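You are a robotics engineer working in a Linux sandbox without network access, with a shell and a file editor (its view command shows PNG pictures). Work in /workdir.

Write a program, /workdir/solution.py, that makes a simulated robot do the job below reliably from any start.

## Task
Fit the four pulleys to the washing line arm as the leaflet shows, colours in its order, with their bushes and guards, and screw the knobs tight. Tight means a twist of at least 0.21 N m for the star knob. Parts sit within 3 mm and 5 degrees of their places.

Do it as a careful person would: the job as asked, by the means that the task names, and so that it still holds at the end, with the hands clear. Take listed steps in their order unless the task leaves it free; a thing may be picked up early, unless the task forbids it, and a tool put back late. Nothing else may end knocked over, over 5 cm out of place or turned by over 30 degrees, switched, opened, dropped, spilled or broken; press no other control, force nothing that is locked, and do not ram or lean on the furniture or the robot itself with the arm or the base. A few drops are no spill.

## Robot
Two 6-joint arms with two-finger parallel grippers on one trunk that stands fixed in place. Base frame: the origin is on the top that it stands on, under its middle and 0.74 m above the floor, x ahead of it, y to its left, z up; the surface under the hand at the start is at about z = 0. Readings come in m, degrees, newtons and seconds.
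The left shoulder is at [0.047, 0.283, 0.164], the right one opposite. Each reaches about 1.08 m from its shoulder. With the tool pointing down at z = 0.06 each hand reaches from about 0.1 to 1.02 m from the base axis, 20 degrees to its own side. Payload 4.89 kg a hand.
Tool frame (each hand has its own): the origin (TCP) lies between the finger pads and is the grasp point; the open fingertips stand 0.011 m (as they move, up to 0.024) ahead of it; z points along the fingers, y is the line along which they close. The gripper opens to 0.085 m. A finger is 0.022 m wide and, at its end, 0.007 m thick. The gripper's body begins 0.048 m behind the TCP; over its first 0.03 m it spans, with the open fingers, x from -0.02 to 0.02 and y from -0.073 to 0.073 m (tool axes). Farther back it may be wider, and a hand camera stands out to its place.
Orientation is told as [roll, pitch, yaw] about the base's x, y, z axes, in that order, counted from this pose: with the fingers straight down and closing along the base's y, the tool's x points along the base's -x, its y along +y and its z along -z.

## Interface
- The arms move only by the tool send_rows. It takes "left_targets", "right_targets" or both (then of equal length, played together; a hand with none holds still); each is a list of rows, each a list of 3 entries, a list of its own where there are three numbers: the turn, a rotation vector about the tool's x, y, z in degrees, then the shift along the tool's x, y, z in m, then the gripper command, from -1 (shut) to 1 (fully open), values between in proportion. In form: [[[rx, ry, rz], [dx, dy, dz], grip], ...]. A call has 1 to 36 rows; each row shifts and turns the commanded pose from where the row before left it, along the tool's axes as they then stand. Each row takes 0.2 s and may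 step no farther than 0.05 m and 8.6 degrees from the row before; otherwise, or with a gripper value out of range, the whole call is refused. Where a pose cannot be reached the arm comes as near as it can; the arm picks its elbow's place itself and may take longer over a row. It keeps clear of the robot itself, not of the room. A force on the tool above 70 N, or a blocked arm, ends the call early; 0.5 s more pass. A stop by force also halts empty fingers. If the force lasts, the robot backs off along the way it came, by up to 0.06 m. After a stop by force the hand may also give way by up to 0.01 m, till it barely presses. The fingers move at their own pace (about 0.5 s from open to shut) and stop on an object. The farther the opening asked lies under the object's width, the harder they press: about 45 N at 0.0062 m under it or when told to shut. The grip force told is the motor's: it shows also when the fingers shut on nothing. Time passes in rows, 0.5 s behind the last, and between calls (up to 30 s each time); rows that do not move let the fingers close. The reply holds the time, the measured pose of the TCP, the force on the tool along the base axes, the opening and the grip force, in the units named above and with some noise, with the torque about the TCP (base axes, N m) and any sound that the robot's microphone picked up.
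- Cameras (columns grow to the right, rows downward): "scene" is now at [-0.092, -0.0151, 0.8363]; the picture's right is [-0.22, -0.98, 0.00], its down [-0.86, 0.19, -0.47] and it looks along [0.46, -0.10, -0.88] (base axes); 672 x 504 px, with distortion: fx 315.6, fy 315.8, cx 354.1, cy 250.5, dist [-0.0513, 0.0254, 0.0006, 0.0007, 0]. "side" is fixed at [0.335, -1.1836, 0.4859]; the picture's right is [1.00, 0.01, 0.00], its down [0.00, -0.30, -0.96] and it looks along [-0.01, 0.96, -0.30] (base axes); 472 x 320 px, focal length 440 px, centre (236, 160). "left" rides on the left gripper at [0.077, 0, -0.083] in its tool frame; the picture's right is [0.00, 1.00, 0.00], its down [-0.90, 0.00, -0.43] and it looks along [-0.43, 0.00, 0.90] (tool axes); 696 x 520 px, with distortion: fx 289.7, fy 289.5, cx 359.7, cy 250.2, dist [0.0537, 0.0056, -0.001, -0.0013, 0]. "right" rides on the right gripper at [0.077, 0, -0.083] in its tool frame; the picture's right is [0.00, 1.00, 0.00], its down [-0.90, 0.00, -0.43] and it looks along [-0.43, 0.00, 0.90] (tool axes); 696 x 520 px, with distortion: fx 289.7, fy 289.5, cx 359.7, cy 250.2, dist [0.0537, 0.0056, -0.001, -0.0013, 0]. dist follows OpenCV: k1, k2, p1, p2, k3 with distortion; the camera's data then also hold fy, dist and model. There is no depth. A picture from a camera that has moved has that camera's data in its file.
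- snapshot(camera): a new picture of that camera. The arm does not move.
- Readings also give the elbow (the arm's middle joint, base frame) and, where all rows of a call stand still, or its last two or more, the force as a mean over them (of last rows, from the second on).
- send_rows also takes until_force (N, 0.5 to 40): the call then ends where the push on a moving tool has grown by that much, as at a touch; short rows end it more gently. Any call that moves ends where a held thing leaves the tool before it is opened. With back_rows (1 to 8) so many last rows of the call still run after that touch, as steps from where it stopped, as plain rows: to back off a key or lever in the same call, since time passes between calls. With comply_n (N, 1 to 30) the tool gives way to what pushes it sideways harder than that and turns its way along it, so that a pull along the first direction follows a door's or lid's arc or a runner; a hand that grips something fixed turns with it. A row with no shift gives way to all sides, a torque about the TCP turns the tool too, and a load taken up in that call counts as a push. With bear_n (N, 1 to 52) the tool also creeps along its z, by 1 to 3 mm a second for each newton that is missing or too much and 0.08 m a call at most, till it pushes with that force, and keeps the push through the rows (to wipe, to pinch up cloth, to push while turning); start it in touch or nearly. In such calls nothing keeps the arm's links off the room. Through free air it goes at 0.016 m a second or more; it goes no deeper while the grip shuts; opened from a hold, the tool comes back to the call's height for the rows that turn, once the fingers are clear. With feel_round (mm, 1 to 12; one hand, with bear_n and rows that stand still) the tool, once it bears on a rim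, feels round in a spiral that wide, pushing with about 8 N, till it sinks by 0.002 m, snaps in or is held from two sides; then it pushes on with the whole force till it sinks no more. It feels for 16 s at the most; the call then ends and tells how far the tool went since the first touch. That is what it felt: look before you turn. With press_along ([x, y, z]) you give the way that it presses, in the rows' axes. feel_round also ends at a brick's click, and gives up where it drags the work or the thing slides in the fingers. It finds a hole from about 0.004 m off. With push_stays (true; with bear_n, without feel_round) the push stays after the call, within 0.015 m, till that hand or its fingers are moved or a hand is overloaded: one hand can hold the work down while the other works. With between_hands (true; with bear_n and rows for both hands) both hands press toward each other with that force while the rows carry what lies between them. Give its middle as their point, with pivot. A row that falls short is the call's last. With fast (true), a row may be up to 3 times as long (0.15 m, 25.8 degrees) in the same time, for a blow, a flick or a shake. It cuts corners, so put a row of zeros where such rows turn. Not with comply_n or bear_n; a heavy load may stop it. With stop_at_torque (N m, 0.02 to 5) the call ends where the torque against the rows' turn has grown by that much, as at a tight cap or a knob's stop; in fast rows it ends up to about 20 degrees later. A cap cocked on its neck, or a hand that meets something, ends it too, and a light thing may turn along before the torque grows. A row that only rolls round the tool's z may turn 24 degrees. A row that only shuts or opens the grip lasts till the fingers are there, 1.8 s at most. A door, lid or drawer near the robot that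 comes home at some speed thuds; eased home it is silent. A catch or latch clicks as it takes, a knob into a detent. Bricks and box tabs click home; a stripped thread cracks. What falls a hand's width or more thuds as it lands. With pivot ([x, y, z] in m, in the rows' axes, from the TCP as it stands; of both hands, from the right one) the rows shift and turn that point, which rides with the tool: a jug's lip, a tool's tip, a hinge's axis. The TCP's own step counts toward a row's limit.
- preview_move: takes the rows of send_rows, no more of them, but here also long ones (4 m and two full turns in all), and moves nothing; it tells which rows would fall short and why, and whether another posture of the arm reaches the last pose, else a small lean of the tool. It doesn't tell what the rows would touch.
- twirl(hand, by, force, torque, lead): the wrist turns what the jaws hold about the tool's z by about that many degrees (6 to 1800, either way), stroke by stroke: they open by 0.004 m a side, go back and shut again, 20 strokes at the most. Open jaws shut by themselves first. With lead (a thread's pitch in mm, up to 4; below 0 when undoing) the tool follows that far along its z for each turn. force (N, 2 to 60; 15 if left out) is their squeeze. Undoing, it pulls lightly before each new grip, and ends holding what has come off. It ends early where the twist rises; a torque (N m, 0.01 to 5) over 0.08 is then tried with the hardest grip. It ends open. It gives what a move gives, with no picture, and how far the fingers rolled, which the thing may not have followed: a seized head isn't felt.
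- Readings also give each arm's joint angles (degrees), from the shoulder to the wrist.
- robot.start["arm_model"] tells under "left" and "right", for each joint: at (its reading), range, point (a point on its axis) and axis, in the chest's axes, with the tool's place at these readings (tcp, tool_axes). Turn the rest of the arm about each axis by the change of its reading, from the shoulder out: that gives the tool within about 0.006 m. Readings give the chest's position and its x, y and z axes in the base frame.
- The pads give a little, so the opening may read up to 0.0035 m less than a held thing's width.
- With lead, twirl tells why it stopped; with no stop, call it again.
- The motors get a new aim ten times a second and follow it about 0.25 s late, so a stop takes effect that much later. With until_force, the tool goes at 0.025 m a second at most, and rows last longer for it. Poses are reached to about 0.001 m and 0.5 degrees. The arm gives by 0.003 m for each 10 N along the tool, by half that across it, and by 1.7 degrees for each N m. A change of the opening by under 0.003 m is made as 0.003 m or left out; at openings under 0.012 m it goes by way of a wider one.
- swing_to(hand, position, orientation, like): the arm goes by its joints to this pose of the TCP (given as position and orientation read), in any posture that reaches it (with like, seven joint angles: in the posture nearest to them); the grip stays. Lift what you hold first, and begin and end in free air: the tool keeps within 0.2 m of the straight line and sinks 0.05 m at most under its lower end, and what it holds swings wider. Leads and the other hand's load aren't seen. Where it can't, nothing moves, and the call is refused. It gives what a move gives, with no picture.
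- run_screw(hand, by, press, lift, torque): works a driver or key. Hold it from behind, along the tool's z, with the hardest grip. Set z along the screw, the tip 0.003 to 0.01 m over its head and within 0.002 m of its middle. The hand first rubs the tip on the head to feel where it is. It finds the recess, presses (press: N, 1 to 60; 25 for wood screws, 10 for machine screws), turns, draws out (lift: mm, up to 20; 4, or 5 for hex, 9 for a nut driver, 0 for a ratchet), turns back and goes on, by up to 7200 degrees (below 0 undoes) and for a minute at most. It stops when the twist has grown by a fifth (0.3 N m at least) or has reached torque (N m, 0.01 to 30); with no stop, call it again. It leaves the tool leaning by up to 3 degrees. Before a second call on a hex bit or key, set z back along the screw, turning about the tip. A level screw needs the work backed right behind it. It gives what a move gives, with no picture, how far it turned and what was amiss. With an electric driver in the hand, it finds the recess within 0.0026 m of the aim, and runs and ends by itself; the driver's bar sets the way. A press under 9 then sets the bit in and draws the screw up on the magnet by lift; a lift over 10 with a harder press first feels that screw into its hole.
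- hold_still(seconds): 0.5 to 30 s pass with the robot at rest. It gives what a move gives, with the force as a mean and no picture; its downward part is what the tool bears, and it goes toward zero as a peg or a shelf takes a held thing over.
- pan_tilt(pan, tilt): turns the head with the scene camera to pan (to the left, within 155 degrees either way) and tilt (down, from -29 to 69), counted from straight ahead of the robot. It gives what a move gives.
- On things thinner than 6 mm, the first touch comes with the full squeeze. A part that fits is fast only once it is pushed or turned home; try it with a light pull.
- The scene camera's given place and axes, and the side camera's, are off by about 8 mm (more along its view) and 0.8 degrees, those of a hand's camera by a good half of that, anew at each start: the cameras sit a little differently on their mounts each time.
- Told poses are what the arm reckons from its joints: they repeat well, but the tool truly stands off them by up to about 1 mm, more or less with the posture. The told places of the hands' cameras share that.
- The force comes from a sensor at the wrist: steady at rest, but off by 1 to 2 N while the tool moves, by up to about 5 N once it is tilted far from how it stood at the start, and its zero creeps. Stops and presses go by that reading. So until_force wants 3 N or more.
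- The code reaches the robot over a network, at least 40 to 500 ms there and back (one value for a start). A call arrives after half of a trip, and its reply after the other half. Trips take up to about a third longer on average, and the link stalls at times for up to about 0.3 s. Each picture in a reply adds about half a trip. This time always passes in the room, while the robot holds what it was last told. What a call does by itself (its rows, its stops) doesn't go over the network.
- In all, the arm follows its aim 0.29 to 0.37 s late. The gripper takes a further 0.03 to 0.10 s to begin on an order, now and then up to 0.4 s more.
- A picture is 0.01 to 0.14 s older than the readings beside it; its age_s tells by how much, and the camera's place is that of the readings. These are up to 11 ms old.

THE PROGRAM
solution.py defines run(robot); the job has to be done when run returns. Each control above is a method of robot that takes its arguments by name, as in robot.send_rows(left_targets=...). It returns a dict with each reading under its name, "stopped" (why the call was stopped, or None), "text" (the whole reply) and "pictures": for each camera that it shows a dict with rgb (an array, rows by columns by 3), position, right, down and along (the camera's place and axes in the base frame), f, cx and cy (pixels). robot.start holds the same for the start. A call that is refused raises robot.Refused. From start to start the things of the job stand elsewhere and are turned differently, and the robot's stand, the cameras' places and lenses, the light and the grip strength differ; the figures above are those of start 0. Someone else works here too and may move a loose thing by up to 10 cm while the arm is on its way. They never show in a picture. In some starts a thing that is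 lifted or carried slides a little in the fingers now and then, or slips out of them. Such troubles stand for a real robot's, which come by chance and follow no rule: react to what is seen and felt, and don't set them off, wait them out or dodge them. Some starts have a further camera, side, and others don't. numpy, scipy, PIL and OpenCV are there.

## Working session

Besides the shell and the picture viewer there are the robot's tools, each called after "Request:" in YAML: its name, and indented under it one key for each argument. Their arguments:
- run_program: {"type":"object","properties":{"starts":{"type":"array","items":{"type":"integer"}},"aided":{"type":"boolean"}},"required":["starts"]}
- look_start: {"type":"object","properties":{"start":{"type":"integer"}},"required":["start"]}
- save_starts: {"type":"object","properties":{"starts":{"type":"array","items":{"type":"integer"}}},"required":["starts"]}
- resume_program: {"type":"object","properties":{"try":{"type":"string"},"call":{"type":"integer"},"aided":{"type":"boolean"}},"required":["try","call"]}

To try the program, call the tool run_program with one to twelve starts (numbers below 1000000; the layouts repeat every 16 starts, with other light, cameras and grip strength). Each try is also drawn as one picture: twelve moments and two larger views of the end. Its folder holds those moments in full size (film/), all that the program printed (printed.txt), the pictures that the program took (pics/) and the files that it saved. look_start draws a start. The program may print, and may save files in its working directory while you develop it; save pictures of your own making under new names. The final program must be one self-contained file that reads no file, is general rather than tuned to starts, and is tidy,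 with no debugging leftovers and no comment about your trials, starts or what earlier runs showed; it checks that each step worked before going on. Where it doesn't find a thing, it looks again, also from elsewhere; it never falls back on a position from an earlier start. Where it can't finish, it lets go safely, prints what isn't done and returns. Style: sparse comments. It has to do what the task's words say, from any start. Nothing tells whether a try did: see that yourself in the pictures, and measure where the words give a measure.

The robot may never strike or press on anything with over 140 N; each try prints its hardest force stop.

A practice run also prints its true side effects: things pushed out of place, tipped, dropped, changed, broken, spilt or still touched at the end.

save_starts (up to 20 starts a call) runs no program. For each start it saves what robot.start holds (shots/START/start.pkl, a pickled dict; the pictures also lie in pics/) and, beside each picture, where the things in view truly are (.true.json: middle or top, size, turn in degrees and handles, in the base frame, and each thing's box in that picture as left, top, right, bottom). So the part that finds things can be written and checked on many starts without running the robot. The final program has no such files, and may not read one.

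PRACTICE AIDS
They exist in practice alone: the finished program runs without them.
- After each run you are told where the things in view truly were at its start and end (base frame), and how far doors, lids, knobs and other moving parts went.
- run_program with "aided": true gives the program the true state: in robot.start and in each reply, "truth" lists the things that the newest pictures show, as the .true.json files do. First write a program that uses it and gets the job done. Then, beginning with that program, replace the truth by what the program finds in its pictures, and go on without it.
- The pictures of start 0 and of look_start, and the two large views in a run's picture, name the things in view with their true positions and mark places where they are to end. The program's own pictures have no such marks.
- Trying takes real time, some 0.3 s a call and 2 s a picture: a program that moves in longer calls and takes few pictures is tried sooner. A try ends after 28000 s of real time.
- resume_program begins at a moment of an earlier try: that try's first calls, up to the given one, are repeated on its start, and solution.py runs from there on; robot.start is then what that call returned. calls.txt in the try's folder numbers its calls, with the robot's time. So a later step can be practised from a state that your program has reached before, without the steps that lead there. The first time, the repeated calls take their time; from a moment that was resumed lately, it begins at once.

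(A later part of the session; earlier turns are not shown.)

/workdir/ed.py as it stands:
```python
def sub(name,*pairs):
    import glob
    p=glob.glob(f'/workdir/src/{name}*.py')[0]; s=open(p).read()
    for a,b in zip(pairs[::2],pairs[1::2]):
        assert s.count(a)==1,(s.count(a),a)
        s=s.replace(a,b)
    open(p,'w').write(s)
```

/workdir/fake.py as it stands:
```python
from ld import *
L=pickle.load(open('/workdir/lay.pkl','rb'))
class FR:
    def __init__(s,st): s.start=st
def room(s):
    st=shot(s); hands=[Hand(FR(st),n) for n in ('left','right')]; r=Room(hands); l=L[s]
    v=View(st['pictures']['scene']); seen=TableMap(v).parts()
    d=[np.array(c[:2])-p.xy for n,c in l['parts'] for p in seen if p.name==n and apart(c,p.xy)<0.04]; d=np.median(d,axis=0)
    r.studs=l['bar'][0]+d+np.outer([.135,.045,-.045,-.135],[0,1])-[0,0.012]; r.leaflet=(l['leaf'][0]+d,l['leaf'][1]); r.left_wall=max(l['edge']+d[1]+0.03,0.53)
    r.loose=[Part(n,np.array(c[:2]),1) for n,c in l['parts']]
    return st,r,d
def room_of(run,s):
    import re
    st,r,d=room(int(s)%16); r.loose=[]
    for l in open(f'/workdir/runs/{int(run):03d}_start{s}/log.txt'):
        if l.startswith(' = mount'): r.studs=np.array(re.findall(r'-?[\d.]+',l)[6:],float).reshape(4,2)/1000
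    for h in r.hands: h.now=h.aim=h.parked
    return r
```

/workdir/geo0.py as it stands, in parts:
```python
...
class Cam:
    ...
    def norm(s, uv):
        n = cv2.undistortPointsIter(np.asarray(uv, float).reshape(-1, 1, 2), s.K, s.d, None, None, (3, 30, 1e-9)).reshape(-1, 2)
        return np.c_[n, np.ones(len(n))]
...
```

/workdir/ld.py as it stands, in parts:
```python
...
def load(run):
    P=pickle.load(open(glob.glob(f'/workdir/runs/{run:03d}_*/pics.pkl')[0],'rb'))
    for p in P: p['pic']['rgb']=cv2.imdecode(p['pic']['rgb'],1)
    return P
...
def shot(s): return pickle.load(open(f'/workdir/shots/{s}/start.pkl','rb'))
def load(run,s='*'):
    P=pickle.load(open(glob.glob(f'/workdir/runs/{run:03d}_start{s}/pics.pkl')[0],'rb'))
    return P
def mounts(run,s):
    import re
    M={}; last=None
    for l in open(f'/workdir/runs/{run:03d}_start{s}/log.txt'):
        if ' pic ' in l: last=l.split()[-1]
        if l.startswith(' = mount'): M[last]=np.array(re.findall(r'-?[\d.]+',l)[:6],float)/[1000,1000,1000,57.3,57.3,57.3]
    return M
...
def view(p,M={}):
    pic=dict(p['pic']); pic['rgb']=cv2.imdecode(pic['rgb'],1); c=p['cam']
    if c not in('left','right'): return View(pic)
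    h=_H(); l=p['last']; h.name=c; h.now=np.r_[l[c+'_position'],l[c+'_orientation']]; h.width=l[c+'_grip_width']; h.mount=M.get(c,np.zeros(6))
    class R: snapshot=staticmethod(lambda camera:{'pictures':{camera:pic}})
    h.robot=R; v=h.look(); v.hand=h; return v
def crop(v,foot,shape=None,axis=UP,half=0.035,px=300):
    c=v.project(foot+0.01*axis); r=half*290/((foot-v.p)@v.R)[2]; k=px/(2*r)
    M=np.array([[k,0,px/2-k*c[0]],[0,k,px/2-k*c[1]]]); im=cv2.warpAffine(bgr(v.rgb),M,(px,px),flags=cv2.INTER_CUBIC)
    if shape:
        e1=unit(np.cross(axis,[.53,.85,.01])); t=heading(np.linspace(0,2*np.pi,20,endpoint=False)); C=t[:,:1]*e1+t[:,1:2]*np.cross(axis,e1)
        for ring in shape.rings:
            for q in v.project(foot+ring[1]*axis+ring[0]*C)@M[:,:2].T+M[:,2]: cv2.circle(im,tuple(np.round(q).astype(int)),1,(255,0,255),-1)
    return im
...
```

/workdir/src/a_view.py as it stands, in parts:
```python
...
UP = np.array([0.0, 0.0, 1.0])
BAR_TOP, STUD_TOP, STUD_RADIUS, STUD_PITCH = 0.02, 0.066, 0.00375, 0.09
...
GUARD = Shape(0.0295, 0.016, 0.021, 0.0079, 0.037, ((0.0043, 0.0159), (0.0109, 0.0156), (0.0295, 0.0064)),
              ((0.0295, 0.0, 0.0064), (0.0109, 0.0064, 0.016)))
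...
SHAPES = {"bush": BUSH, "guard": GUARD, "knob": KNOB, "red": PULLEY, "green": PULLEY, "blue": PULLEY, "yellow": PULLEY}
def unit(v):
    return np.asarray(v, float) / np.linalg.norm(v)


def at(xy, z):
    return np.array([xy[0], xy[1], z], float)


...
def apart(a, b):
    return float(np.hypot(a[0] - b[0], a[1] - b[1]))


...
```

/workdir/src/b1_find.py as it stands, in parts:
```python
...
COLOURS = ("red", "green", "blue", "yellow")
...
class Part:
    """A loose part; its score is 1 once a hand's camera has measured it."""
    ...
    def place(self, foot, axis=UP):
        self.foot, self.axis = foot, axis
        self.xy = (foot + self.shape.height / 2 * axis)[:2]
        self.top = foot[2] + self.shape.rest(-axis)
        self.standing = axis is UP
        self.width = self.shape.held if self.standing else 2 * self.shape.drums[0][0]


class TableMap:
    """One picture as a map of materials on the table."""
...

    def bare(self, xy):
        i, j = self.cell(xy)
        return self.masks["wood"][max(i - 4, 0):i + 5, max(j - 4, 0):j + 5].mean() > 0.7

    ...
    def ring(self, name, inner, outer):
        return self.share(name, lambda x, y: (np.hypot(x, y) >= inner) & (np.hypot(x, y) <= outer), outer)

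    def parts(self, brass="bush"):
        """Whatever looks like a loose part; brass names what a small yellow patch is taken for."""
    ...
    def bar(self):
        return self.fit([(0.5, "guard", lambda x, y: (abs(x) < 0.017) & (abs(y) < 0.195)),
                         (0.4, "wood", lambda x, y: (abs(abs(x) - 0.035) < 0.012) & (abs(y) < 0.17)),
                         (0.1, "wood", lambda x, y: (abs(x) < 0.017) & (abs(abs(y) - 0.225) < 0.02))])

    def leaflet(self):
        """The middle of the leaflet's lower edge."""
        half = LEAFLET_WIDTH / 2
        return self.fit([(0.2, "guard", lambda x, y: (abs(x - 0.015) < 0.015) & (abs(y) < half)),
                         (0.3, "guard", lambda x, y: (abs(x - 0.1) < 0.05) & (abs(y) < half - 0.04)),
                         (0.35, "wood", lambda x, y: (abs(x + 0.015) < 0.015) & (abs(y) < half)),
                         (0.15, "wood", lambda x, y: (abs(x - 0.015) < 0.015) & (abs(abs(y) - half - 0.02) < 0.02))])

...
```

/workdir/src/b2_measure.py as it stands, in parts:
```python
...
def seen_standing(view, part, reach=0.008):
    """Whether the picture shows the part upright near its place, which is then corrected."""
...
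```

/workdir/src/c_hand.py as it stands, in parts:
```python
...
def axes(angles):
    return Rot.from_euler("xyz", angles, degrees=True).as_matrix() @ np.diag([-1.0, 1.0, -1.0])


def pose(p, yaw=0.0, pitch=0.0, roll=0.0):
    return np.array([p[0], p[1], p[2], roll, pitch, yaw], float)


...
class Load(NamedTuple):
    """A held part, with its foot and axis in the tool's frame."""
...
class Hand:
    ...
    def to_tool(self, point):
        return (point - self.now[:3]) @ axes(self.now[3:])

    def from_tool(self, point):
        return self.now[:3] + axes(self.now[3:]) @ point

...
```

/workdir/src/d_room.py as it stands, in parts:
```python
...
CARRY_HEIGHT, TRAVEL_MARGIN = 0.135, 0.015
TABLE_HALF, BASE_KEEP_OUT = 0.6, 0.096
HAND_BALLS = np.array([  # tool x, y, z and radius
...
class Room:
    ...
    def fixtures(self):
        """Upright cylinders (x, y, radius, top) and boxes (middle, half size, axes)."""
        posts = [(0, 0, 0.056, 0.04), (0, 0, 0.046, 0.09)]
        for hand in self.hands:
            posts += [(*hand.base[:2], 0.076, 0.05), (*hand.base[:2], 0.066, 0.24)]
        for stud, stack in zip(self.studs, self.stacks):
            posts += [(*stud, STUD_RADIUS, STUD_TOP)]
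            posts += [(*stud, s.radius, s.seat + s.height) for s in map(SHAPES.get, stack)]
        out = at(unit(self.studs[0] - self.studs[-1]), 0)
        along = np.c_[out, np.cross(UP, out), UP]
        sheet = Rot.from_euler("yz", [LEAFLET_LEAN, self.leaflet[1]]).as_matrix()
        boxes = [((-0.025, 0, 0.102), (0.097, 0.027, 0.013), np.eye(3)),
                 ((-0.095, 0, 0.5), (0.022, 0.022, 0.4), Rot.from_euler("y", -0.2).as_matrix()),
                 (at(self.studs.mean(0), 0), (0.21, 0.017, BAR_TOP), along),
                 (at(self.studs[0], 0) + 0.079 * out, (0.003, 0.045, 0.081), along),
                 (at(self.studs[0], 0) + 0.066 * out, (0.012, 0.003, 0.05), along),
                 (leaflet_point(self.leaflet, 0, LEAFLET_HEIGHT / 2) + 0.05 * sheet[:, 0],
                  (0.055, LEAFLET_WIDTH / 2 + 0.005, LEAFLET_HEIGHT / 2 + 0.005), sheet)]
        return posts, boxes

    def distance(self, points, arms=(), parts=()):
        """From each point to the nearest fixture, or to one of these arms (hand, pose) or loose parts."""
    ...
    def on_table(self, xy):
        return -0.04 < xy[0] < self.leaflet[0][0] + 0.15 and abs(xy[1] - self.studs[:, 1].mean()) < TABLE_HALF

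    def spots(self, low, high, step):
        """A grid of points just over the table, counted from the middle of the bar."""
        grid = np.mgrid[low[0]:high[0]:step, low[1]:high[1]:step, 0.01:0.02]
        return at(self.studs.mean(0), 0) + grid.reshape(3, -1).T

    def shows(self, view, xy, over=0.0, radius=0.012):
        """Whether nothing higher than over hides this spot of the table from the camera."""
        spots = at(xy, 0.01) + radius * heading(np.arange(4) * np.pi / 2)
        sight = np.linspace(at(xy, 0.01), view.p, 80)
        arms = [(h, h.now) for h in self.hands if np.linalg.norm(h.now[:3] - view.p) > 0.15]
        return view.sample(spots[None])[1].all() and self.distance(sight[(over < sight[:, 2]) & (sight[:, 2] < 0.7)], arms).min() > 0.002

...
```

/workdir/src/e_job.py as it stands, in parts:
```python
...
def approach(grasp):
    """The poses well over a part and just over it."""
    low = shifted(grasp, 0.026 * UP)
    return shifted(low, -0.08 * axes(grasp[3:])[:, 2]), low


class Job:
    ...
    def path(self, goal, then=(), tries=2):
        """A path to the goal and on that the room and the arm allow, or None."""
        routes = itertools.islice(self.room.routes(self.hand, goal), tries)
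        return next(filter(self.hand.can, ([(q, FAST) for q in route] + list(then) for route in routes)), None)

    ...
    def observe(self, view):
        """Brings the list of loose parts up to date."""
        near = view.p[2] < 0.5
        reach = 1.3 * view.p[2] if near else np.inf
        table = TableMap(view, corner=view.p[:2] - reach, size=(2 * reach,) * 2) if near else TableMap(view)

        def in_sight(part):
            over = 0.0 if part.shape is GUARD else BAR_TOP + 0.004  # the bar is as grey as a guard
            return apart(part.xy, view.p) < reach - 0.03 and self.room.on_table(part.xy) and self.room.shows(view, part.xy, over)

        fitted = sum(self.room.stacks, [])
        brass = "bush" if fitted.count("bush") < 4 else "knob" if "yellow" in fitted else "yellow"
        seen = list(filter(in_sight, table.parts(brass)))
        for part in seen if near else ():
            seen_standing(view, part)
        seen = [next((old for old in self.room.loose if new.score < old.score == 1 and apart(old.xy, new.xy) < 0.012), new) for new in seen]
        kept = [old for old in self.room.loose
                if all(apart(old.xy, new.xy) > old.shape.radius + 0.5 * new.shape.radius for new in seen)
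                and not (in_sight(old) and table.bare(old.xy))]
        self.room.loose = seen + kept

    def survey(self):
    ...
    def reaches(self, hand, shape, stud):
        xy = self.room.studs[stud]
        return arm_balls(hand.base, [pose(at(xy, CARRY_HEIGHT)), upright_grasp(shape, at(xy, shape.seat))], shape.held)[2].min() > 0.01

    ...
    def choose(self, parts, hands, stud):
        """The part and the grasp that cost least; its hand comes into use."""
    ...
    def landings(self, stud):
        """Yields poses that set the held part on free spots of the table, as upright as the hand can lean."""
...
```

```bash
cd /workdir && cat > stat0.py <<'E'
from fake import *
R=[room(s)[1] for s in range(16)]
pickle.dump([(r.studs,r.leaflet,r.left_wall,[(p.name,p.xy) for p in r.loose]) for r in R],open('rooms16.pkl','wb'))
rows=[]
for s,r in enumerate(R):
    c=r.studs.mean(0)
    for p in r.loose:
        rad=p.shape.radius
        base=min(apart(p.xy,h.base) for h in r.hands)-rad
        mast=apart(p.xy,(0,0))-rad
        d=abs(p.xy-c)-(0.017,0.21); bar=np.linalg.norm(d.clip(0))-rad
        d=np.array([r.leaflet[0][0]-p.xy[0],abs(p.xy[1]-r.leaflet[0][1])-0.21]); leaf=np.linalg.norm(d.clip(0))-rad
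        nb=min(apart(p.xy,o.xy)-rad-o.shape.radius for o in r.loose if o is not p)
        rows.append((s,p.name,base,mast,bar,leaf,nb,p.xy[0],-p.xy[0],p.xy[1]-c[1],c[1]-p.xy[1]))
for k,n in enumerate('base mast bar leaf nb xmin xmax ymin ymax'.split()):
    print(n,[(r[0],r[1][:2],round(r[2+k]*1000)) for r in sorted(rows,key=lambda r:r[2+k])[:6]])
print([(np.round(r.studs.mean(0),2).tolist(),np.round(r.leaflet[0]-r.studs.mean(0),2).tolist(),round(np.degrees(r.leaflet[1])),round(r.left_wall,2)) for r in R])
E
python3 stat0.py
```

```text
base [(1, 'gu', 92), (3, 'kn', 97), (9, 'gu', 100), (6, 'gu', 106), (5, 'gu', 107), (9, 'gu', 108)]
mast [(13, 'bu', 78), (10, 'bl', 79), (2, 'bu', 85), (12, 'gu', 120), (2, 're', 121), (15, 'kn', 121)]
bar [(13, 'gu', 2), (15, 'bu', 12), (10, 'gu', 13), (12, 'kn', 14), (3, 'kn', 18), (10, 'kn', 21)]
leaf [(0, 'bu', 11), (15, 'bu', 12), (14, 'kn', 27), (10, 'bu', 30), (1, 'kn', 31), (1, 'kn', 31)]
nb [(7, 'bu', 18), (7, 'kn', 18), (12, 'bu', 23), (12, 'bu', 23), (13, 'bu', 24), (13, 're', 24)]
xmin [(13, 'kn', 45), (13, 'bu', 62), (2, 'bu', 71), (2, 'gr', 84), (14, 'ye', 88), (7, 'bu', 91)]
xmax [(13, 'ye', -592), (0, 'bl', -581), (8, 'kn', -576), (6, 'bl', -564), (3, 'gu', -551), (4, 'ye', -539)]
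ymin [(11, 'gu', -494), (15, 'gu', -476), (5, 'kn', -475), (7, 'gu', -461), (2, 'gu', -439), (5, 'gu', -435)]
ymax [(14, 'bl', -475), (2, 'bl', -461), (7, 'ye', -443), (12, 'gr', -425), (13, 'bu', -415), (5, 're', -412)]
[([0.3, -0.02], [0.25, -0.07], 0, np.float64(0.61)), ([0.3, -0.12], [0.25, 0.0], 0, 0.53), ([0.25, 0.03], [0.24, 0.03], 2, np.float64(0.66)), ([0.3, -0.03], [0.24, 0.03], 0, np.float64(0.6)), ([0.3, -0.13], [0.23, -0.03], 5, 0.53), ([0.31, -0.13], [0.25, -0.1], -3, 0.53), ([0.3, -0.02], [0.26, -0.1], -2, np.float64(0.62)), ([0.3, -0.03], [0.24, 0.02], -3, np.float64(0.6)), ([0.3, 0.07], [0.25, 0.06], 0, np.float64(0.69)), ([0.3, -0.13], [0.24, -0.08], -2, 0.53), ([0.3, -0.02], [0.23, -0.09], -1, np.float64(0.62)), ([0.3, -0.13], [0.26, -0.06], 3, 0.53), ([0.3, 0.08], [0.26, 0.04], -2, np.float64(0.68)), ([0.3, -0.13], [0.25, -0.02], 2, 0.53), ([0.3, -0.02], [0.24, 0.02], 0, np.float64(0.6)), ([0.25, 0.02], [0.25, -0.06], 0, np.float64(0.66))]
```

```bash
cd /workdir && cat > rnd0.py <<'E'
"""planner on made-up layouts: rnd0.py FIRST LAST"""
from fake import *
import sys
FR.preview_move=lambda s,**k:{'text':'every row is in reach'}
R16=pickle.load(open('rooms16.pkl','rb')); st=shot(0)
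def made_up(seed):
    g=np.random.default_rng(seed); j=Job(FR(st)); r=j.room
    r.studs,_,r.left_wall,_=R16[g.integers(16)]; c=r.studs.mean(0)
    r.leaflet=(c+g.uniform((.23,-.1),(.26,.1)),np.radians(g.uniform(-5,5)))
    for n in ['bush']*4+list(COLOURS)+['guard']*4+['knob']*4:
        rad=SHAPES[n].radius
        while True:
            xy=np.array([g.uniform(.04,.6),c[1]+g.uniform(-.5,.5)])
            ok=min(apart(xy,h.base) for h in r.hands)-rad>.088 and apart(xy,(0,0))-rad>.072
            ok&=np.linalg.norm((abs(xy-c)-(.017,.21)).clip(0))-rad>.012 and r.distance(at(xy,.01))-rad>.008
            ok&=not(xy[0]>r.leaflet[0][0] and abs(xy[1]-r.leaflet[0][1])<.25)
            if ok and all(apart(xy,o.xy)-rad-o.shape.radius>.017 for o in r.loose): break
        r.loose.append(Part(n,xy,1))
    def park(): j.hand.now=j.hand.aim=j.hand.parked
    j.park=park
    for h in r.hands: h.now=h.aim=h.parked
    return j
def play(j):
    r=j.room; out=[]; relays=0
    for names in (['bush']*4,['green','red','blue','yellow'],['guard']*4,['knob']*4):
        for stud,name in enumerate(names):
            txt=''
            for k in range(5):
                ps=[p for p in r.loose if p.name==name]
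                try: part,q=j.choose(ps,j.hands,stud)
                except Setback:
                    p=ps[0]; near=min(((round((apart(p.xy,o.xy)-p.shape.radius-o.shape.radius)*1000),o.name) for o in r.loose if o is not p),default=0)
                    txt+=f' NONE ({p.xy[0]:.3f},{p.xy[1]:.3f}) fix {(r.distance(at(p.xy,.01))-p.shape.radius)*1000:.0f} nb {near} wall {r.left_wall:.2f} leaf {r.leaflet[0]}'; r.loose.remove(p); break
                h=j.hand; hi,lo=approach(q); txt+=f' ({part.xy[0]:.2f},{part.xy[1]:.2f}){h.name[0]} y{q[5]:.0f} p{q[4]:.0f}'
                h.now=q; h.load=Load(name,h.to_tool(part.foot),UP@axes(q[3:])); h.width=part.width; h.opening=0; h.now=h.aim=hi; r.loose.remove(part)
                if q[4]==0 and j.reaches(h,part.shape,stud):
                    over=pose(at(r.studs[stud],CARRY_HEIGHT))
                    if j.path(over,tries=10) is None: txt+=' NOWAY'
                    h.now=h.aim=over; h.load=None; break
                relays+=1; down=next(j.landings(stud),None)
                if down is None: txt+=' NOSPOT'; h.load=None; break
                h.now=down; r.loose.append(Part(name,h.from_tool(h.load.foot),.9)); h.load=None; h.now=h.aim=approach(down)[0]
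            r.stacks[stud].append(name)
            if k>2 or 'NO' in txt: out.append(f'{name}>{stud}'+txt)
    return out,relays
if __name__=='__main__':
    for seed in range(int(sys.argv[1]),int(sys.argv[2])):
        t=time.time(); out,relays=play(made_up(seed)); print(seed,'%.0fs'%(time.time()-t),relays,'; '.join(out),flush=True)
E
(OMP_NUM_THREADS=1 timeout 560 python3 rnd0.py 0 100 > r0.txt 2>&1 &) ; OMP_NUM_THREADS=1 timeout 560 python3 rnd0.py 100 200 > r1.txt 2>&1; wc -l r0.txt r1.txt; cat r0.txt r1.txt | grep ">\|Error" | cut -c1-200
```

```text
 36 r0.txt
 35 r1.txt
 71 total
3 11s 2 blue>2 NONE (0.041,0.550) fix 30 nb (211, 'guard') wall 0.68 leaf [0.538 0.137]
100 12s 3 knob>3 NONE (0.094,0.533) fix 26 nb 0 wall 0.68 leaf [0.548 0.035]
129 17s 5 yellow>3 NONE (0.069,0.543) fix 21 nb (199, 'guard') wall 0.69 leaf [0.542 0.153]
```

```bash
cd /workdir && cat > cov0.py <<'E'
from rnd0 import *
s=int(sys.argv[1]); name=sys.argv[2]; ys=np.arange(*map(float,sys.argv[3:5]),0.02)
j=made_up(0); r=j.room; r.studs,r.leaflet,r.left_wall,_=R16[s]
print('wall',r.left_wall,'y',ys[[0,-1]])
for x in np.arange(0.02,float(sys.argv[5]),0.02):
    row=''
    for y in ys:
        p=Part(name,np.array([x,y]),1); r.loose=[p]
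        if r.distance(at(p.xy,.01))<p.shape.radius: row+='#'; continue
        for h in r.hands: h.now=h.aim=h.parked
        try: _,q=j.choose([p],j.hands,0); row+=j.hand.name[0].upper() if q[4] else '.'
        except Setback: row+='X'
    print('%.2f'%x,row,flush=True)
E
OMP_NUM_THREADS=1 timeout 500 python3 cov0.py 12 red 0.26 0.66 0.3 > r0.txt & OMP_NUM_THREADS=1 timeout 500 python3 cov0.py 9 guard -0.72 -0.25 0.3 > r1.txt; wait; cat r0.txt r1.txt
```

```text
wall 0.6789999999999999 y [0.26 0.64]
0.02 LLLL#########XLXXLXX
0.04 LLLL#########XXXXLXX
0.06 LLL###########XLLXXX
0.08 LLL###########XLLLXX
0.10 LLLL#########XXLLLLX
0.12 LLLL#########LLLLLLX
0.14 LLLLL#######LLLLLLLL
0.16 LLLLLRR###LLLLLLLLLL
0.18 LLLLRRRRRRLLLLLLLLLL
0.20 LLL.RRRRRRRRRRRLLLLL
0.22 .........RRRRRRRLLLL
0.24 .##......RRRRRRRLLLL
0.26 ####.....RRRRRRRL.LL
0.28 ####....RRRRRRRR..LL
wall 0.53 y [-0.72 -0.26]
0.02 ...RRRRRRRR#########RRRR
0.04 ..RRRRRRRR###########RRR
0.06 ..RRRRRRRR###########RRR
0.08 ..RRRRRRRR###########RRR
0.10 ...RRRRRRRR#########RRRR
0.12 ...RRRRRRRR#########RRRR
0.14 ...RRRRRRRRR#######RRRRR
0.16 ...RRRRRRRRRRR###RRRRRRR
0.18 ....RRRRRRRRRRRRRRRRRRRR
0.20 ....RRRRRRRRRRR.LLLL.LLL
0.22 .....RRRRRRRRRR.........
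0.24 ......RRRRRRRRR.........
0.26 .......RRRRRRRRR...#####
0.28 ........RRRRRRRR..######
```

```bash
cd /workdir && ls -d runs/01[2-57]_* | wc -l; cat runs/01[2-57]_*/log.txt | grep -v "^[ >]" | grep " for stud " | sed 's/.*for stud .: //' | cut -c1-75 | sed 's/row [0-9]* ([a-z]* hand)//' | sort | uniq -c | sort -rn; grep -H "^  #.*left the tool" runs/01[2-57]_*/log.txt | sed 's/runs.//; s/.log.txt//' | cut -c1-75
```

```text
52
     21 it didn't come up with the hand
     20 none was found that a hand can take
     20 it isn't under the hand
     13 it isn't where it was seen
      8 what was taken for it looks different from near by
      7 the arm stopped on its way (stopped in : the held thing l
      6 it has slid in the fingers
      5 the arm stopped on its way (None)
      2 the fingers met something beside it
      2 the fingers didn't get it
      2 the arm stopped on its way (stopped in : the held thing le
      2 the arm stopped on its way (stopped in : the arm was blo
      1 the arm stopped on its way (stopped in : the held thing 
      1 it slipped out of the fingers
      1 it didn't go onto its stud
012_start10:  #254 471s send_ r  [292.5, -274.0, 139.9] [0.2, -0.1, -104.9]
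012_start12:  #189 350s send_ l  [157.3, 41.4, 141.2] [0.0, -0.1, -44.9] F 
012_start12:  #202 382s send_ l  [147.2, 36.2, 91.8] [-0.3, -0.3, -44.6] F 
012_start13:  #228 414s send_ r  [334.9, -218.6, 135.3] [-0.2, -0.1, -22.3]
012_start13:  #313 588s send_ r {'until_force': 5} [386.5, -475.2, 59.4] [0
012_start15:  #77 153s send_ r  [294.4, 4.5, 120.6] [0.1, -0.1, -0.1] F [0.
012_start5:  #508 845s send_ r  [322.9, -226.9, 132.6] [-1.0, -0.2, -7.5] F
012_start5:  #556 946s send_ r  [363.8, -514.6, 137.7] [0.2, 0.0, -134.8] F
012_start7:  #254 464s send_ r  [194.0, -303.2, 81.0] [0.3, 24.7, 60.2] F [
013_start39:  #54 102s send_ r  [370.4, -25.5, 135.7] [0.1, -0.1, -0.1] F [
013_start39:  #278 545s send_ l  [386.0, 352.7, 127.5] [-0.2, 15.0, -59.9] 
013_start39:  #389 753s send_ r  [198.7, -297.0, 96.5] [-0.2, 24.7, 60.1] F
013_start45:  #98 186s send_ r  [69.2, -81.4, 114.4] [-0.1, -15.1, 120.1] F
013_start48:  #39 73s send_ r  [305.7, 98.4, 135.4] [0.0, -0.2, -0.2] F [-0
013_start5:  #54 108s send_ r  [397.7, -42.0, 74.6] [0.0, -0.1, -14.9] F [-
013_start51:  #194 335s send_ r  [170.5, -38.6, 116.6] [0.0, -0.1, 44.9] F 
013_start53:  #176 297s send_ l  [335.0, 39.7, 131.9] [0.6, 0.0, -7.8] F [0
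013_start53:  #394 693s send_ l  [204.7, 40.5, 127.7] [-0.2, 14.7, -15.2] F
013_start53:  #443 784s send_ r  [414.7, -425.9, 137.0] [0.0, -0.5, -53.6] 
013_start53:  #471 848s send_ r  [432.8, -454.5, 137.5] [0.1, 0.1, -150.2] 
014_start51:  #235 438s send_ l  [317.0, -424.4, 118.9] [0.2, -15.0, -59.9]
014_start53:  #192 349s send_ r  [365.1, -160.0, 136.6] [-0.4, 0.1, -26.2] 
014_start59:  #102 203s send_ r  [128.0, 65.9, 104.1] [0.0, 0.0, -15.1] F [
014_start59:  #248 489s send_ r  [228.7, -394.2, 58.9] [0.1, -24.7, -160.2]
015_start51:  #220 415s send_ l  [197.7, -209.8, 131.4] [-0.1, -0.2, -179.8
015_start68:  #192 389s send_ r  [189.4, -143.9, 125.6] [0.0, 0.0, 15.0] F 
015_start76:  #243 551s send_ r  [83.6, -224.8, 125.8] [0.1, -34.9, -75.0] 
015_start76:  #272 638s send_ r  [305.6, -70.2, 136.2] [0.2, -0.1, 0.3] F [
017_start101:  #412 1001s send_ r  [284.5, -575.9, 56.0] [-0.1, 15.0, -60.0
017_start106:  #126 225s send_ r  [464.3, -67.1, 129.4] [0.1, -0.2, 0.0] F 
```

```bash
cd /workdir && for s in 80 88 89; do echo == $s; grep -v "^[ >]" runs/016_start$s/log.txt | cut -c1-70 | uniq -c | grep -v "True\|dropped" | head -30; done; cat > bar0.py <<'E'
from fake import *
for s,pics,name,off,levels in ((80,(127,128),'knob',(-3,-227),(4,4,4,3)),(88,(45,46),'bush',(14,-131),(1,1,1,0)),(88,(112,113),'guard',(-36,-101),(3,3,2,0))):
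    P=load(16,s); M=mounts(16,s); r=room_of(16,s)
    r.stacks=[['bush',c,'guard','knob'][:n] for c,n in zip(('green','red','blue','yellow'),levels)]
    true=r.studs[0]+np.array(off)/1000
    for i in pics:
        v=view(P[i],M)
        for z in (0.01,0.03):
            t=TableMap(v,z,corner=r.studs.mean(0)-(.12,.3),size=(.24,.6)); rad=SHAPES[name].radius
            sc=cv2.GaussianBlur(t.ring(name,.2*rad,.95*rad)-t.ring(name,1.15*rad+.005,1.15*rad+.013),(0,0),1); w=t.ring('wood',1.15*rad+.005,1.15*rad+.013)
            top=sc==cv2.dilate(sc,np.ones((int(rad/t.res)*2+1,)*2,np.uint8))
            print(s,i,z,np.round((v.p[:2]-true)*1000),[(np.round((t.corner+ij*t.res-true)*1000).astype(int).tolist(),round(float(sc[tuple(ij)]),2),round(float(w[tuple(ij)]),2),int(r.shows(v,t.corner+ij*t.res,.024))) for ij in np.argwhere(top&(sc>.35)) if abs(ij[0]-60)<30])
E
python3 bar0.py | cut -c1-260
```

```text
== 80
      1 DROP bush [-33.0, -275.0] [(-33, -275, 11, 0), (0, -180, 31, 0), (0, -
      1 bush for stud 4: it isn't under the hand
      1 DROP red [28.0, -240.0] [(131, -299, 9, 0)]
      1 DROP yellow [37.0, 20.0] [(114, 35, 9, 180)]
      1 DROP guard [-34.0, -247.0] [(-134, -252, 8, 180), (0, -180, 45, 0), (0
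      1 DROP knob [2.0, -219.0] [(-3, -227, 34, 50), (0, -180, 62, 0), (0, -90
      1 knob for stud 4: what was taken for it looks different from near by
      2 knob for stud 4: it isn't where it was seen
      1 knob for stud 4: what was taken for it looks different from near by
      1 knob for stud 4: none was found that a hand can take
      1 FIT knob 3 False
      1 Not done: tight knob on stud 4
      1 real 1279 cpu 106
== 88
      1 bush for stud 2: the arm stopped on its way (stopped in row 4 (right h
      1 DROP bush [15.0, -125.0] [(0, -179, 31, 0), (0, -89, 31, 0), (0, 1, 31
      4 bush for stud 4: none was found that a hand can take
      1 FIT bush 3 False
      1 green pulley for stud 1: it isn't under the hand
      1 DROP red [-0.0, 20.0] [(-106, 54, 9, 180)]
      1 DROP blue [9.0, -141.0] [(6, -143, 44, 43)]
      1 guard for stud 2: it has slid in the fingers
      1 DROP guard [-40.0, -107.0] [(-89, -499, 8, 0), (-36, -101, 30, 66), (0
      1 DROP knob [-29.0, -50.0] [(-351, -47, 10, 180), (-122, -5, 10, 0), (0,
      1 Not done: bush on stud 4, pulley on stud 4, guard on stud 4, tight kno
      1 real 1326 cpu 102
== 89
      1 bush for stud 1: it didn't come up with the hand
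      1 bush for stud 3: it didn't come up with the hand
      1 DROP bush [15.0, -88.0] [(0, -180, 31, 0), (0, -90, 31, 0), (0, 0, 31,
      1 bush for stud 4: none was found that a hand can take
      1 bush for stud 4: it isn't where it was seen
      3 bush for stud 4: none was found that a hand can take
      1 FIT bush 3 False
      1 DROP red [36.0, -129.0] [(133, -62, 9, 0)]
      1 DROP blue [-33.0, -28.0] []
      1 DROP guard [14.0, -272.0] []
      1 DROP knob [27.0, -34.0] [(-16, -378, 10, 0), (0, -90, 62, 0), (0, 0, 6
      1 Not done: bush on stud 4, pulley on stud 4, guard on stud 4, tight kno
      1 real 1203 cpu 104
80 127 0.01 [-392.  121.] [([25, -8], 0.83, 0.05, 1), ([45, 232], 0.97, 0.44, 0), ([47, 38], 0.98, 0.4, 0), ([47, 136], 0.97, 0.46, 0), ([61, -38], 0.75, 0.2, 1)]
80 127 0.03 [-392.  121.] [([15, -4], 0.82, 0.07, 1), ([35, 136], 0.96, 0.45, 0), ([35, 230], 0.96, 0.46, 0), ([37, 40], 0.97, 0.43, 0), ([51, -34], 0.75, 0.21, 0)]
80 128 0.01 [-78.  10.] [([7, -2], 0.98, 0.24, 1), ([21, 168], 0.87, 0.24, 0), ([21, 276], 0.74, 0.16, 0), ([23, 56], 0.98, 0.33, 0)]
80 128 0.03 [-78.  10.] [([1, 0], 0.96, 0.32, 1), ([15, 156], 0.94, 0.32, 0), ([15, 258], 0.8, 0.22, 0), ([17, 54], 0.99, 0.41, 0)]
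88 45 0.01 [-416.  -53.] [([-22, -52], 0.65, 0.21, 1), ([-22, 40], 0.65, 0.21, 1), ([-22, 130], 0.68, 0.22, 1), ([-6, -2], 0.81, 0.36, 1)]
88 45 0.03 [-416.  -53.] [([-32, -52], 0.63, 0.23, 1), ([-32, 38], 0.62, 0.24, 1), ([-32, 126], 0.64, 0.25, 1), ([-16, -4], 0.79, 0.36, 1)]
88 46 0.01 [-82.   4.] [([-12, -50], 0.76, 0.35, 0), ([-12, 42], 0.7, 0.35, 0), ([-10, 136], 0.83, 0.33, 0), ([6, -2], 0.92, 0.49, 1)]
88 46 0.03 [-82.   4.] [([-16, -46], 0.7, 0.38, 0), ([-16, 40], 0.6, 0.38, 0), ([-16, 126], 0.77, 0.38, 0), ([-2, -2], 0.83, 0.46, 1)]
88 112 0.01 [-366.  -83.] [([6, -4], 0.67, 0.49, 1), ([20, -132], 0.53, 0.44, 1), ([22, -192], 0.71, 0.82, 1), ([22, 56], 0.52, 0.34, 1), ([26, 176], 0.67, 0.74, 1), ([34, 108], 0.67, 0.67, 0)]
88 112 0.03 [-366.  -83.] [([-2, -6], 0.67, 0.49, 1), ([12, -190], 0.69, 0.82, 1), ([12, -132], 0.54, 0.43, 1), ([12, 54], 0.51, 0.35, 1), ([16, 168], 0.66, 0.74, 1), ([24, 104], 0.68, 0.68, 0)]
88 113 0.01 [-85.  -9.] [([26, -2], 0.54, 0.47, 0), ([34, -138], 0.61, 0.58, 1), ([38, -198], 0.72, 0.83, 1), ([48, 114], 0.66, 0.66, 0), ([78, 220], 0.59, 0.59, 0)]
88 113 0.03 [-85.  -9.] [([22, 0], 0.55, 0.47, 0), ([24, -132], 0.62, 0.62, 1), ([30, -182], 0.7, 0.84, 1), ([38, 108], 0.69, 0.68, 0), ([66, 204], 0.6, 0.61, 0)]
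```

```bash
cd /workdir && diff -rq src bak/v6 | grep -v pycache; python3 - <<'E'
from ed import sub
sub('d_','''    def spots(self, low, high, step):''','''    def off_bar(self, xy):
        """How far places lie beside the bar."""
        along, d = unit(self.studs[0] - self.studs[-1]), xy - self.studs.mean(0)
        return np.maximum(abs(d @ along) - BAR_HALF[0], abs(d @ (along[1], -along[0])) - BAR_HALF[1])

    def spots(self, low, high, step):''',
'''(at(self.studs.mean(0), 0), (0.21, 0.017, BAR_TOP), along),''','''(at(self.studs.mean(0), 0), BAR_HALF, along),''',
'''TABLE_HALF, BASE_KEEP_OUT = 0.6, 0.096''','''BAR_HALF, TABLE_HALF, BASE_KEEP_OUT = (0.21, 0.017, BAR_TOP), 0.6, 0.096''')
sub('b1','''    def bare(self, xy):''','''    def pave(self, region):
        """Lets what is grey within a region (a test on places) count as table top."""
        self.masks["wood"] += self.masks["guard"] * region(self.corner + self.res * np.dstack(np.indices(self.valid.shape)))

    def bare(self, xy):''')
sub('e_','''        near = view.p[2] < 0.5
        reach = 1.3 * view.p[2] if near else np.inf
        table = TableMap(view, corner=view.p[:2] - reach, size=(2 * reach,) * 2) if near else TableMap(view)

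        def in_sight(part):
            over = 0.0 if part.shape is GUARD else BAR_TOP + 0.004  # the bar is as grey as a guard
            return apart(part.xy, view.p) < reach - 0.03 and self.room.on_table(part.xy) and self.room.shows(view, part.xy, over)

        fitted = sum(self.room.stacks, [])
        brass = "bush" if fitted.count("bush") < 4 else "knob" if "yellow" in fitted else "yellow"
        seen = list(filter(in_sight, table.parts(brass)))
        for part in seen if near else ():
            seen_standing(view, part)
        seen = [next((old for old in self.room.loose if new.score < old.score == 1 and apart(old.xy, new.xy) < 0.012), new) for new in seen]
        kept = [old for old in self.room.loose
                if all(apart(old.xy, new.xy) > old.shape.radius + 0.5 * new.shape.radius for new in seen)
                and not (in_sight(old) and table.bare(old.xy))]
        self.room.loose = seen + kept
''','''        room, near = self.room, view.p[2] < 0.5
        reach = 1.3 * view.p[2] if near else np.inf
        table = TableMap(view, corner=view.p[:2] - reach, size=(2 * reach,) * 2) if near else TableMap(view)
        if near and self.fallen:
            table.pave(lambda xy: (room.off_bar(xy) < 0.015) & (np.linalg.norm(xy - view.p[:2], axis=2) < 0.2))

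        def in_sight(part):
            over = 0.0 if part.shape is GUARD else BAR_TOP + 0.004  # the bar is as grey as a guard
            return apart(part.xy, view.p) < reach - 0.03 and room.on_table(part.xy) and room.shows(view, part.xy, over)

        fitted = sum(room.stacks, [])
        brass = "bush" if fitted.count("bush") < 4 else "knob" if "yellow" in fitted else "yellow"
        seen = [part for part in table.parts(brass) if in_sight(part) and all(apart(part.xy, stud) > 0.022 for stud in room.studs)]
        for part in seen:
            if not (near and seen_standing(view, part)) and room.off_bar(part.xy) < part.shape.radius + 0.005:
                part.place(at(part.xy, BAR_TOP))  # it may lie on the bar
        seen = [next((old for old in room.loose if new.score < old.score == 1 and apart(old.xy, new.xy) < 0.012), new) for new in seen]
        kept = [old for old in room.loose
                if all(apart(old.xy, new.xy) > old.shape.radius + 0.5 * new.shape.radius for new in seen)
                and not (in_sight(old) and table.bare(old.xy))]
        room.loose = seen + kept
''')
E
cat > ph.py <<'E'
"""phantoms near the bar with and without paving: ph.py RUN STARTS"""
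from fake import *
import sys,collections
run=int(sys.argv[1]); C=collections.Counter(); ex=[]
for s in sys.argv[2:]:
    P=load(run,s); M=mounts(run,s); r=room_of(run,s); rooms=pickle.load(open(f'runs/{run:03d}_start{s}/rooms.pkl','rb'))
    j=Job.__new__(Job); j.room=r
    for i,p in enumerate(P):
        if p['cam']=='scene' or p['n']<rooms[0][0]: continue
        l=p['last']; c=p['cam']
        if l[c+'_grasp_force']>5 or l[c+'_position'][2]<0.09: continue
        nxt=[x for n,x in rooms if n>=p['n']]
        if not nxt: continue
        r.studs,r.leaflet,r.left_wall,r.stacks,loose=pickle.loads(nxt[0])
        v=view(p,M); C['views']+=1
        for f in (0,1):
            j.fallen={'x'} if f else set(); r.loose=[]; j.observe(v)
            for q in r.loose:
                if q.score<1 and r.off_bar(q.xy)<0.05 and not any(sc==1 and apart(xy,q.xy)<0.02 for n,xy,sc in loose):
                    C[f,q.name]+=1
                    if f: ex.append((s,i,q.name,np.round((q.xy-r.studs[0])*1000).astype(int).tolist(),round(q.score,2),sum(map(len,r.stacks))))
print(dict(C)); print(ex[:25])
E
OMP_NUM_THREADS=1 python3 ph.py 17 100 101 102 103 104 > r0.txt 2>&1 & OMP_NUM_THREADS=1 python3 ph.py 17 105 106 107 108 109 > r1.txt 2>&1; wait; cat r0.txt r1.txt
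```

```text
{'views': 203, (0, 'knob'): 4, (1, 'knob'): 4, (0, 'guard'): 1, (1, 'guard'): 1}
[('100', 61, 'knob', [-3, -322], 0.63, 10), ('101', 57, 'knob', [0, -321], 0.67, 5), ('102', 68, 'knob', [-1, -321], 0.43, 11), ('103', 59, 'guard', [-23, -62], 0.47, 7), ('103', 85, 'knob', [17, -74], 0.46, 13)]
{'views': 205, (0, 'guard'): 7, (1, 'guard'): 9, (0, 'knob'): 10, (1, 'knob'): 10}
[('105', 43, 'guard', [36, -301], 0.6, 6), ('105', 65, 'knob', [0, -321], 0.68, 10), ('105', 82, 'guard', [-25, -235], 0.57, 14), ('105', 86, 'guard', [20, -211], 0.5, 15), ('106', 44, 'knob', [20, -226], 0.67, 5), ('106', 51, 'knob', [20, -47], 0.46, 5), ('106', 57, 'guard', [-22, -124], 0.42, 6), ('109', 48, 'guard', [-30, -280], 0.52, 6), ('109', 49, 'guard', [50, -112], 0.56, 6), ('109', 64, 'guard', [-35, -275], 0.47, 10), ('109', 64, 'guard', [-25, -237], 0.41, 10), ('109', 65, 'guard', [-23, -214], 0.42, 10), ('109', 71, 'knob', [0, -320], 0.45, 11), ('109', 91, 'knob', [-1, -322], 0.68, 15), ('109', 93, 'knob', [-1, -323], 0.46, 15), ('109', 94, 'knob', [23, -233], 0.46, 15), ('109', 99, 'knob', [0, -320], 0.45, 15), ('109', 101, 'knob', [1, -322], 0.75, 15), ('109', 104, 'knob', [12, 87], 0.41, 15)]
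```

```bash
cd /workdir && grep -B9 "looks different" runs/017_start109/log.txt | grep "^ =\|looks" | cut -c1-150; cat > t.py <<'E'
from fake import *
ims=[]
for s,i,off in (('109',101,(1,-322)),('101',57,(0,-321)),('106',44,(20,-226)),('106',51,(20,-47)),('109',104,(12,87)),('103',85,(17,-74)),('105',43,(36,-301)),('109',49,(50,-112))):
    P=load(17,s); r=room_of(17,s); v=view(P[i],mounts(17,s)); im=crop(v,at(r.studs[0]+np.array(off)/1000,0),half=0.07,px=260); cv2.circle(im,(130,130),4,(255,0,255),1); ims.append(im)
cv2.imwrite('v/a.png',np.vstack([np.hstack(ims[:4]),np.hstack(ims[4:])]))
E
python3 t.py; grep -h "= attitude" runs/01[2-7]_*/log.txt | awk '{print $2, $NF}' | sort -k2 -n | awk '$2<0.62' | tr '\n' ';'
```

```text
 = choose (knob(304,-322|0.68), [303.7 -321.7 28.4 0.0 0.0 -90.0])
 = attitude knob 3 [308.2 -333.8 9.1] tilt 62 score -0.28
knob for stud 4: what was taken for it looks different from near by
attitude -0.70;attitude -0.69;attitude -0.65;attitude -0.64;attitude -0.57;attitude -0.31;attitude -0.30;attitude -0.28;attitude -0.23;attitude 0.14;attitude 0.30;attitude 0.57;attitude 0.57;attitude 0.57;attitude 0.57;attitude 0.57;attitude 0.58;attitude 0.58;attitude 0.60;
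```

View /workdir/v/a.png

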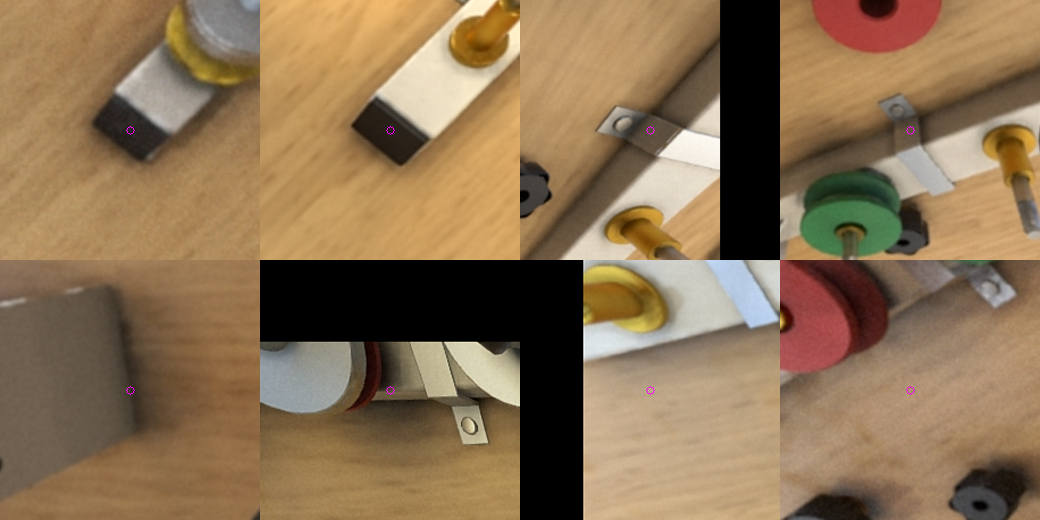

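```bash
cd /workdir && for f in $(grep -l "= attitude.*score 0.\(14\|30\)$" runs/01[2-7]_*/log.txt); do echo $f; grep -v "^  #" $f | grep -B1 -A3 "= attitude.*score 0.\(14\|30\)$" | cut -c1-130; done; grep -h "= attitude" runs/01[0-7]_*/log.txt | awk '$NF>0.2 && $NF<0.66 {print $3, $NF}' | sort -k2 -n | tr '\n' ';'; cat dr.py
```

```text
runs/012_start15/log.txt
 = observe ()
 = attitude guard 3 [371.7 -598.0 30.5] tilt 114 score 0.14
guard for stud 3: what was taken for it looks different from near by
> recover ()
 = observe ()
runs/013_start50/log.txt
 = observe (green(84,148), red(145,24))
 = attitude bush 3 [70.8 -67.9 0.0] tilt 0 score 0.30
 = examine bush(71,-68)
 = take False
> put_down ()
guard 0.21;bush 0.30;red 0.44;red 0.45;red 0.45;red 0.45;red 0.45;red 0.45;red 0.45;knob 0.46;red 0.46;knob 0.47;knob 0.47;red 0.47;red 0.47;red 0.48;knob 0.49;knob 0.49;red 0.49;knob 0.50;knob 0.52;knob 0.53;yellow 0.53;yellow 0.53;knob 0.54;knob 0.55;knob 0.56;knob 0.57;knob 0.57;knob 0.57;knob 0.57;knob 0.57;blue 0.58;bush 0.58;knob 0.58;red 0.59;red 0.59;knob 0.60;yellow 0.60;knob 0.65;import sys,re,glob
for f in sorted(glob.glob(f'runs/{int(sys.argv[1]):03d}_start*/log.txt')):
    on=False
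    for l in open(f):
        if ' pic ' in l: k=int(l.split()[2])
        if l.startswith('DROP'):
            xy,T=eval(l[l.index('['):].replace('] [','],[')); T=[t for t in T if not(abs(t[0])<3 and abs((t[1]+45)%90-45)<3)] or [()]
            t=min(T,key=lambda t:t and (t[0]-xy[0])**2+(t[1]-xy[1])**2-1e4*(t[3]>0)); on=True; out=[f.split('start')[1][:-8],'p%d'%k,l.split()[1],str(t).replace(' ','')]
        elif on and l.startswith('FIT'): on=False; print(' '.join(out),l.split()[-1])
        elif on and l.startswith(' = attitude'): x=re.findall(r'-?[\d.]+',l); out.append('a%s/z%d/%s'%(x[4],float(x[3]),x[5]))
        elif on and l[0] not in ' >' and 'dropped' not in l: out.append('!'+l.split(': ')[1][:16].strip().replace(' ','_'))
        elif on and 'passed its limit' in l: out.append('FORCE')
        elif on and l.startswith('> put_down'): out.append('put')
```

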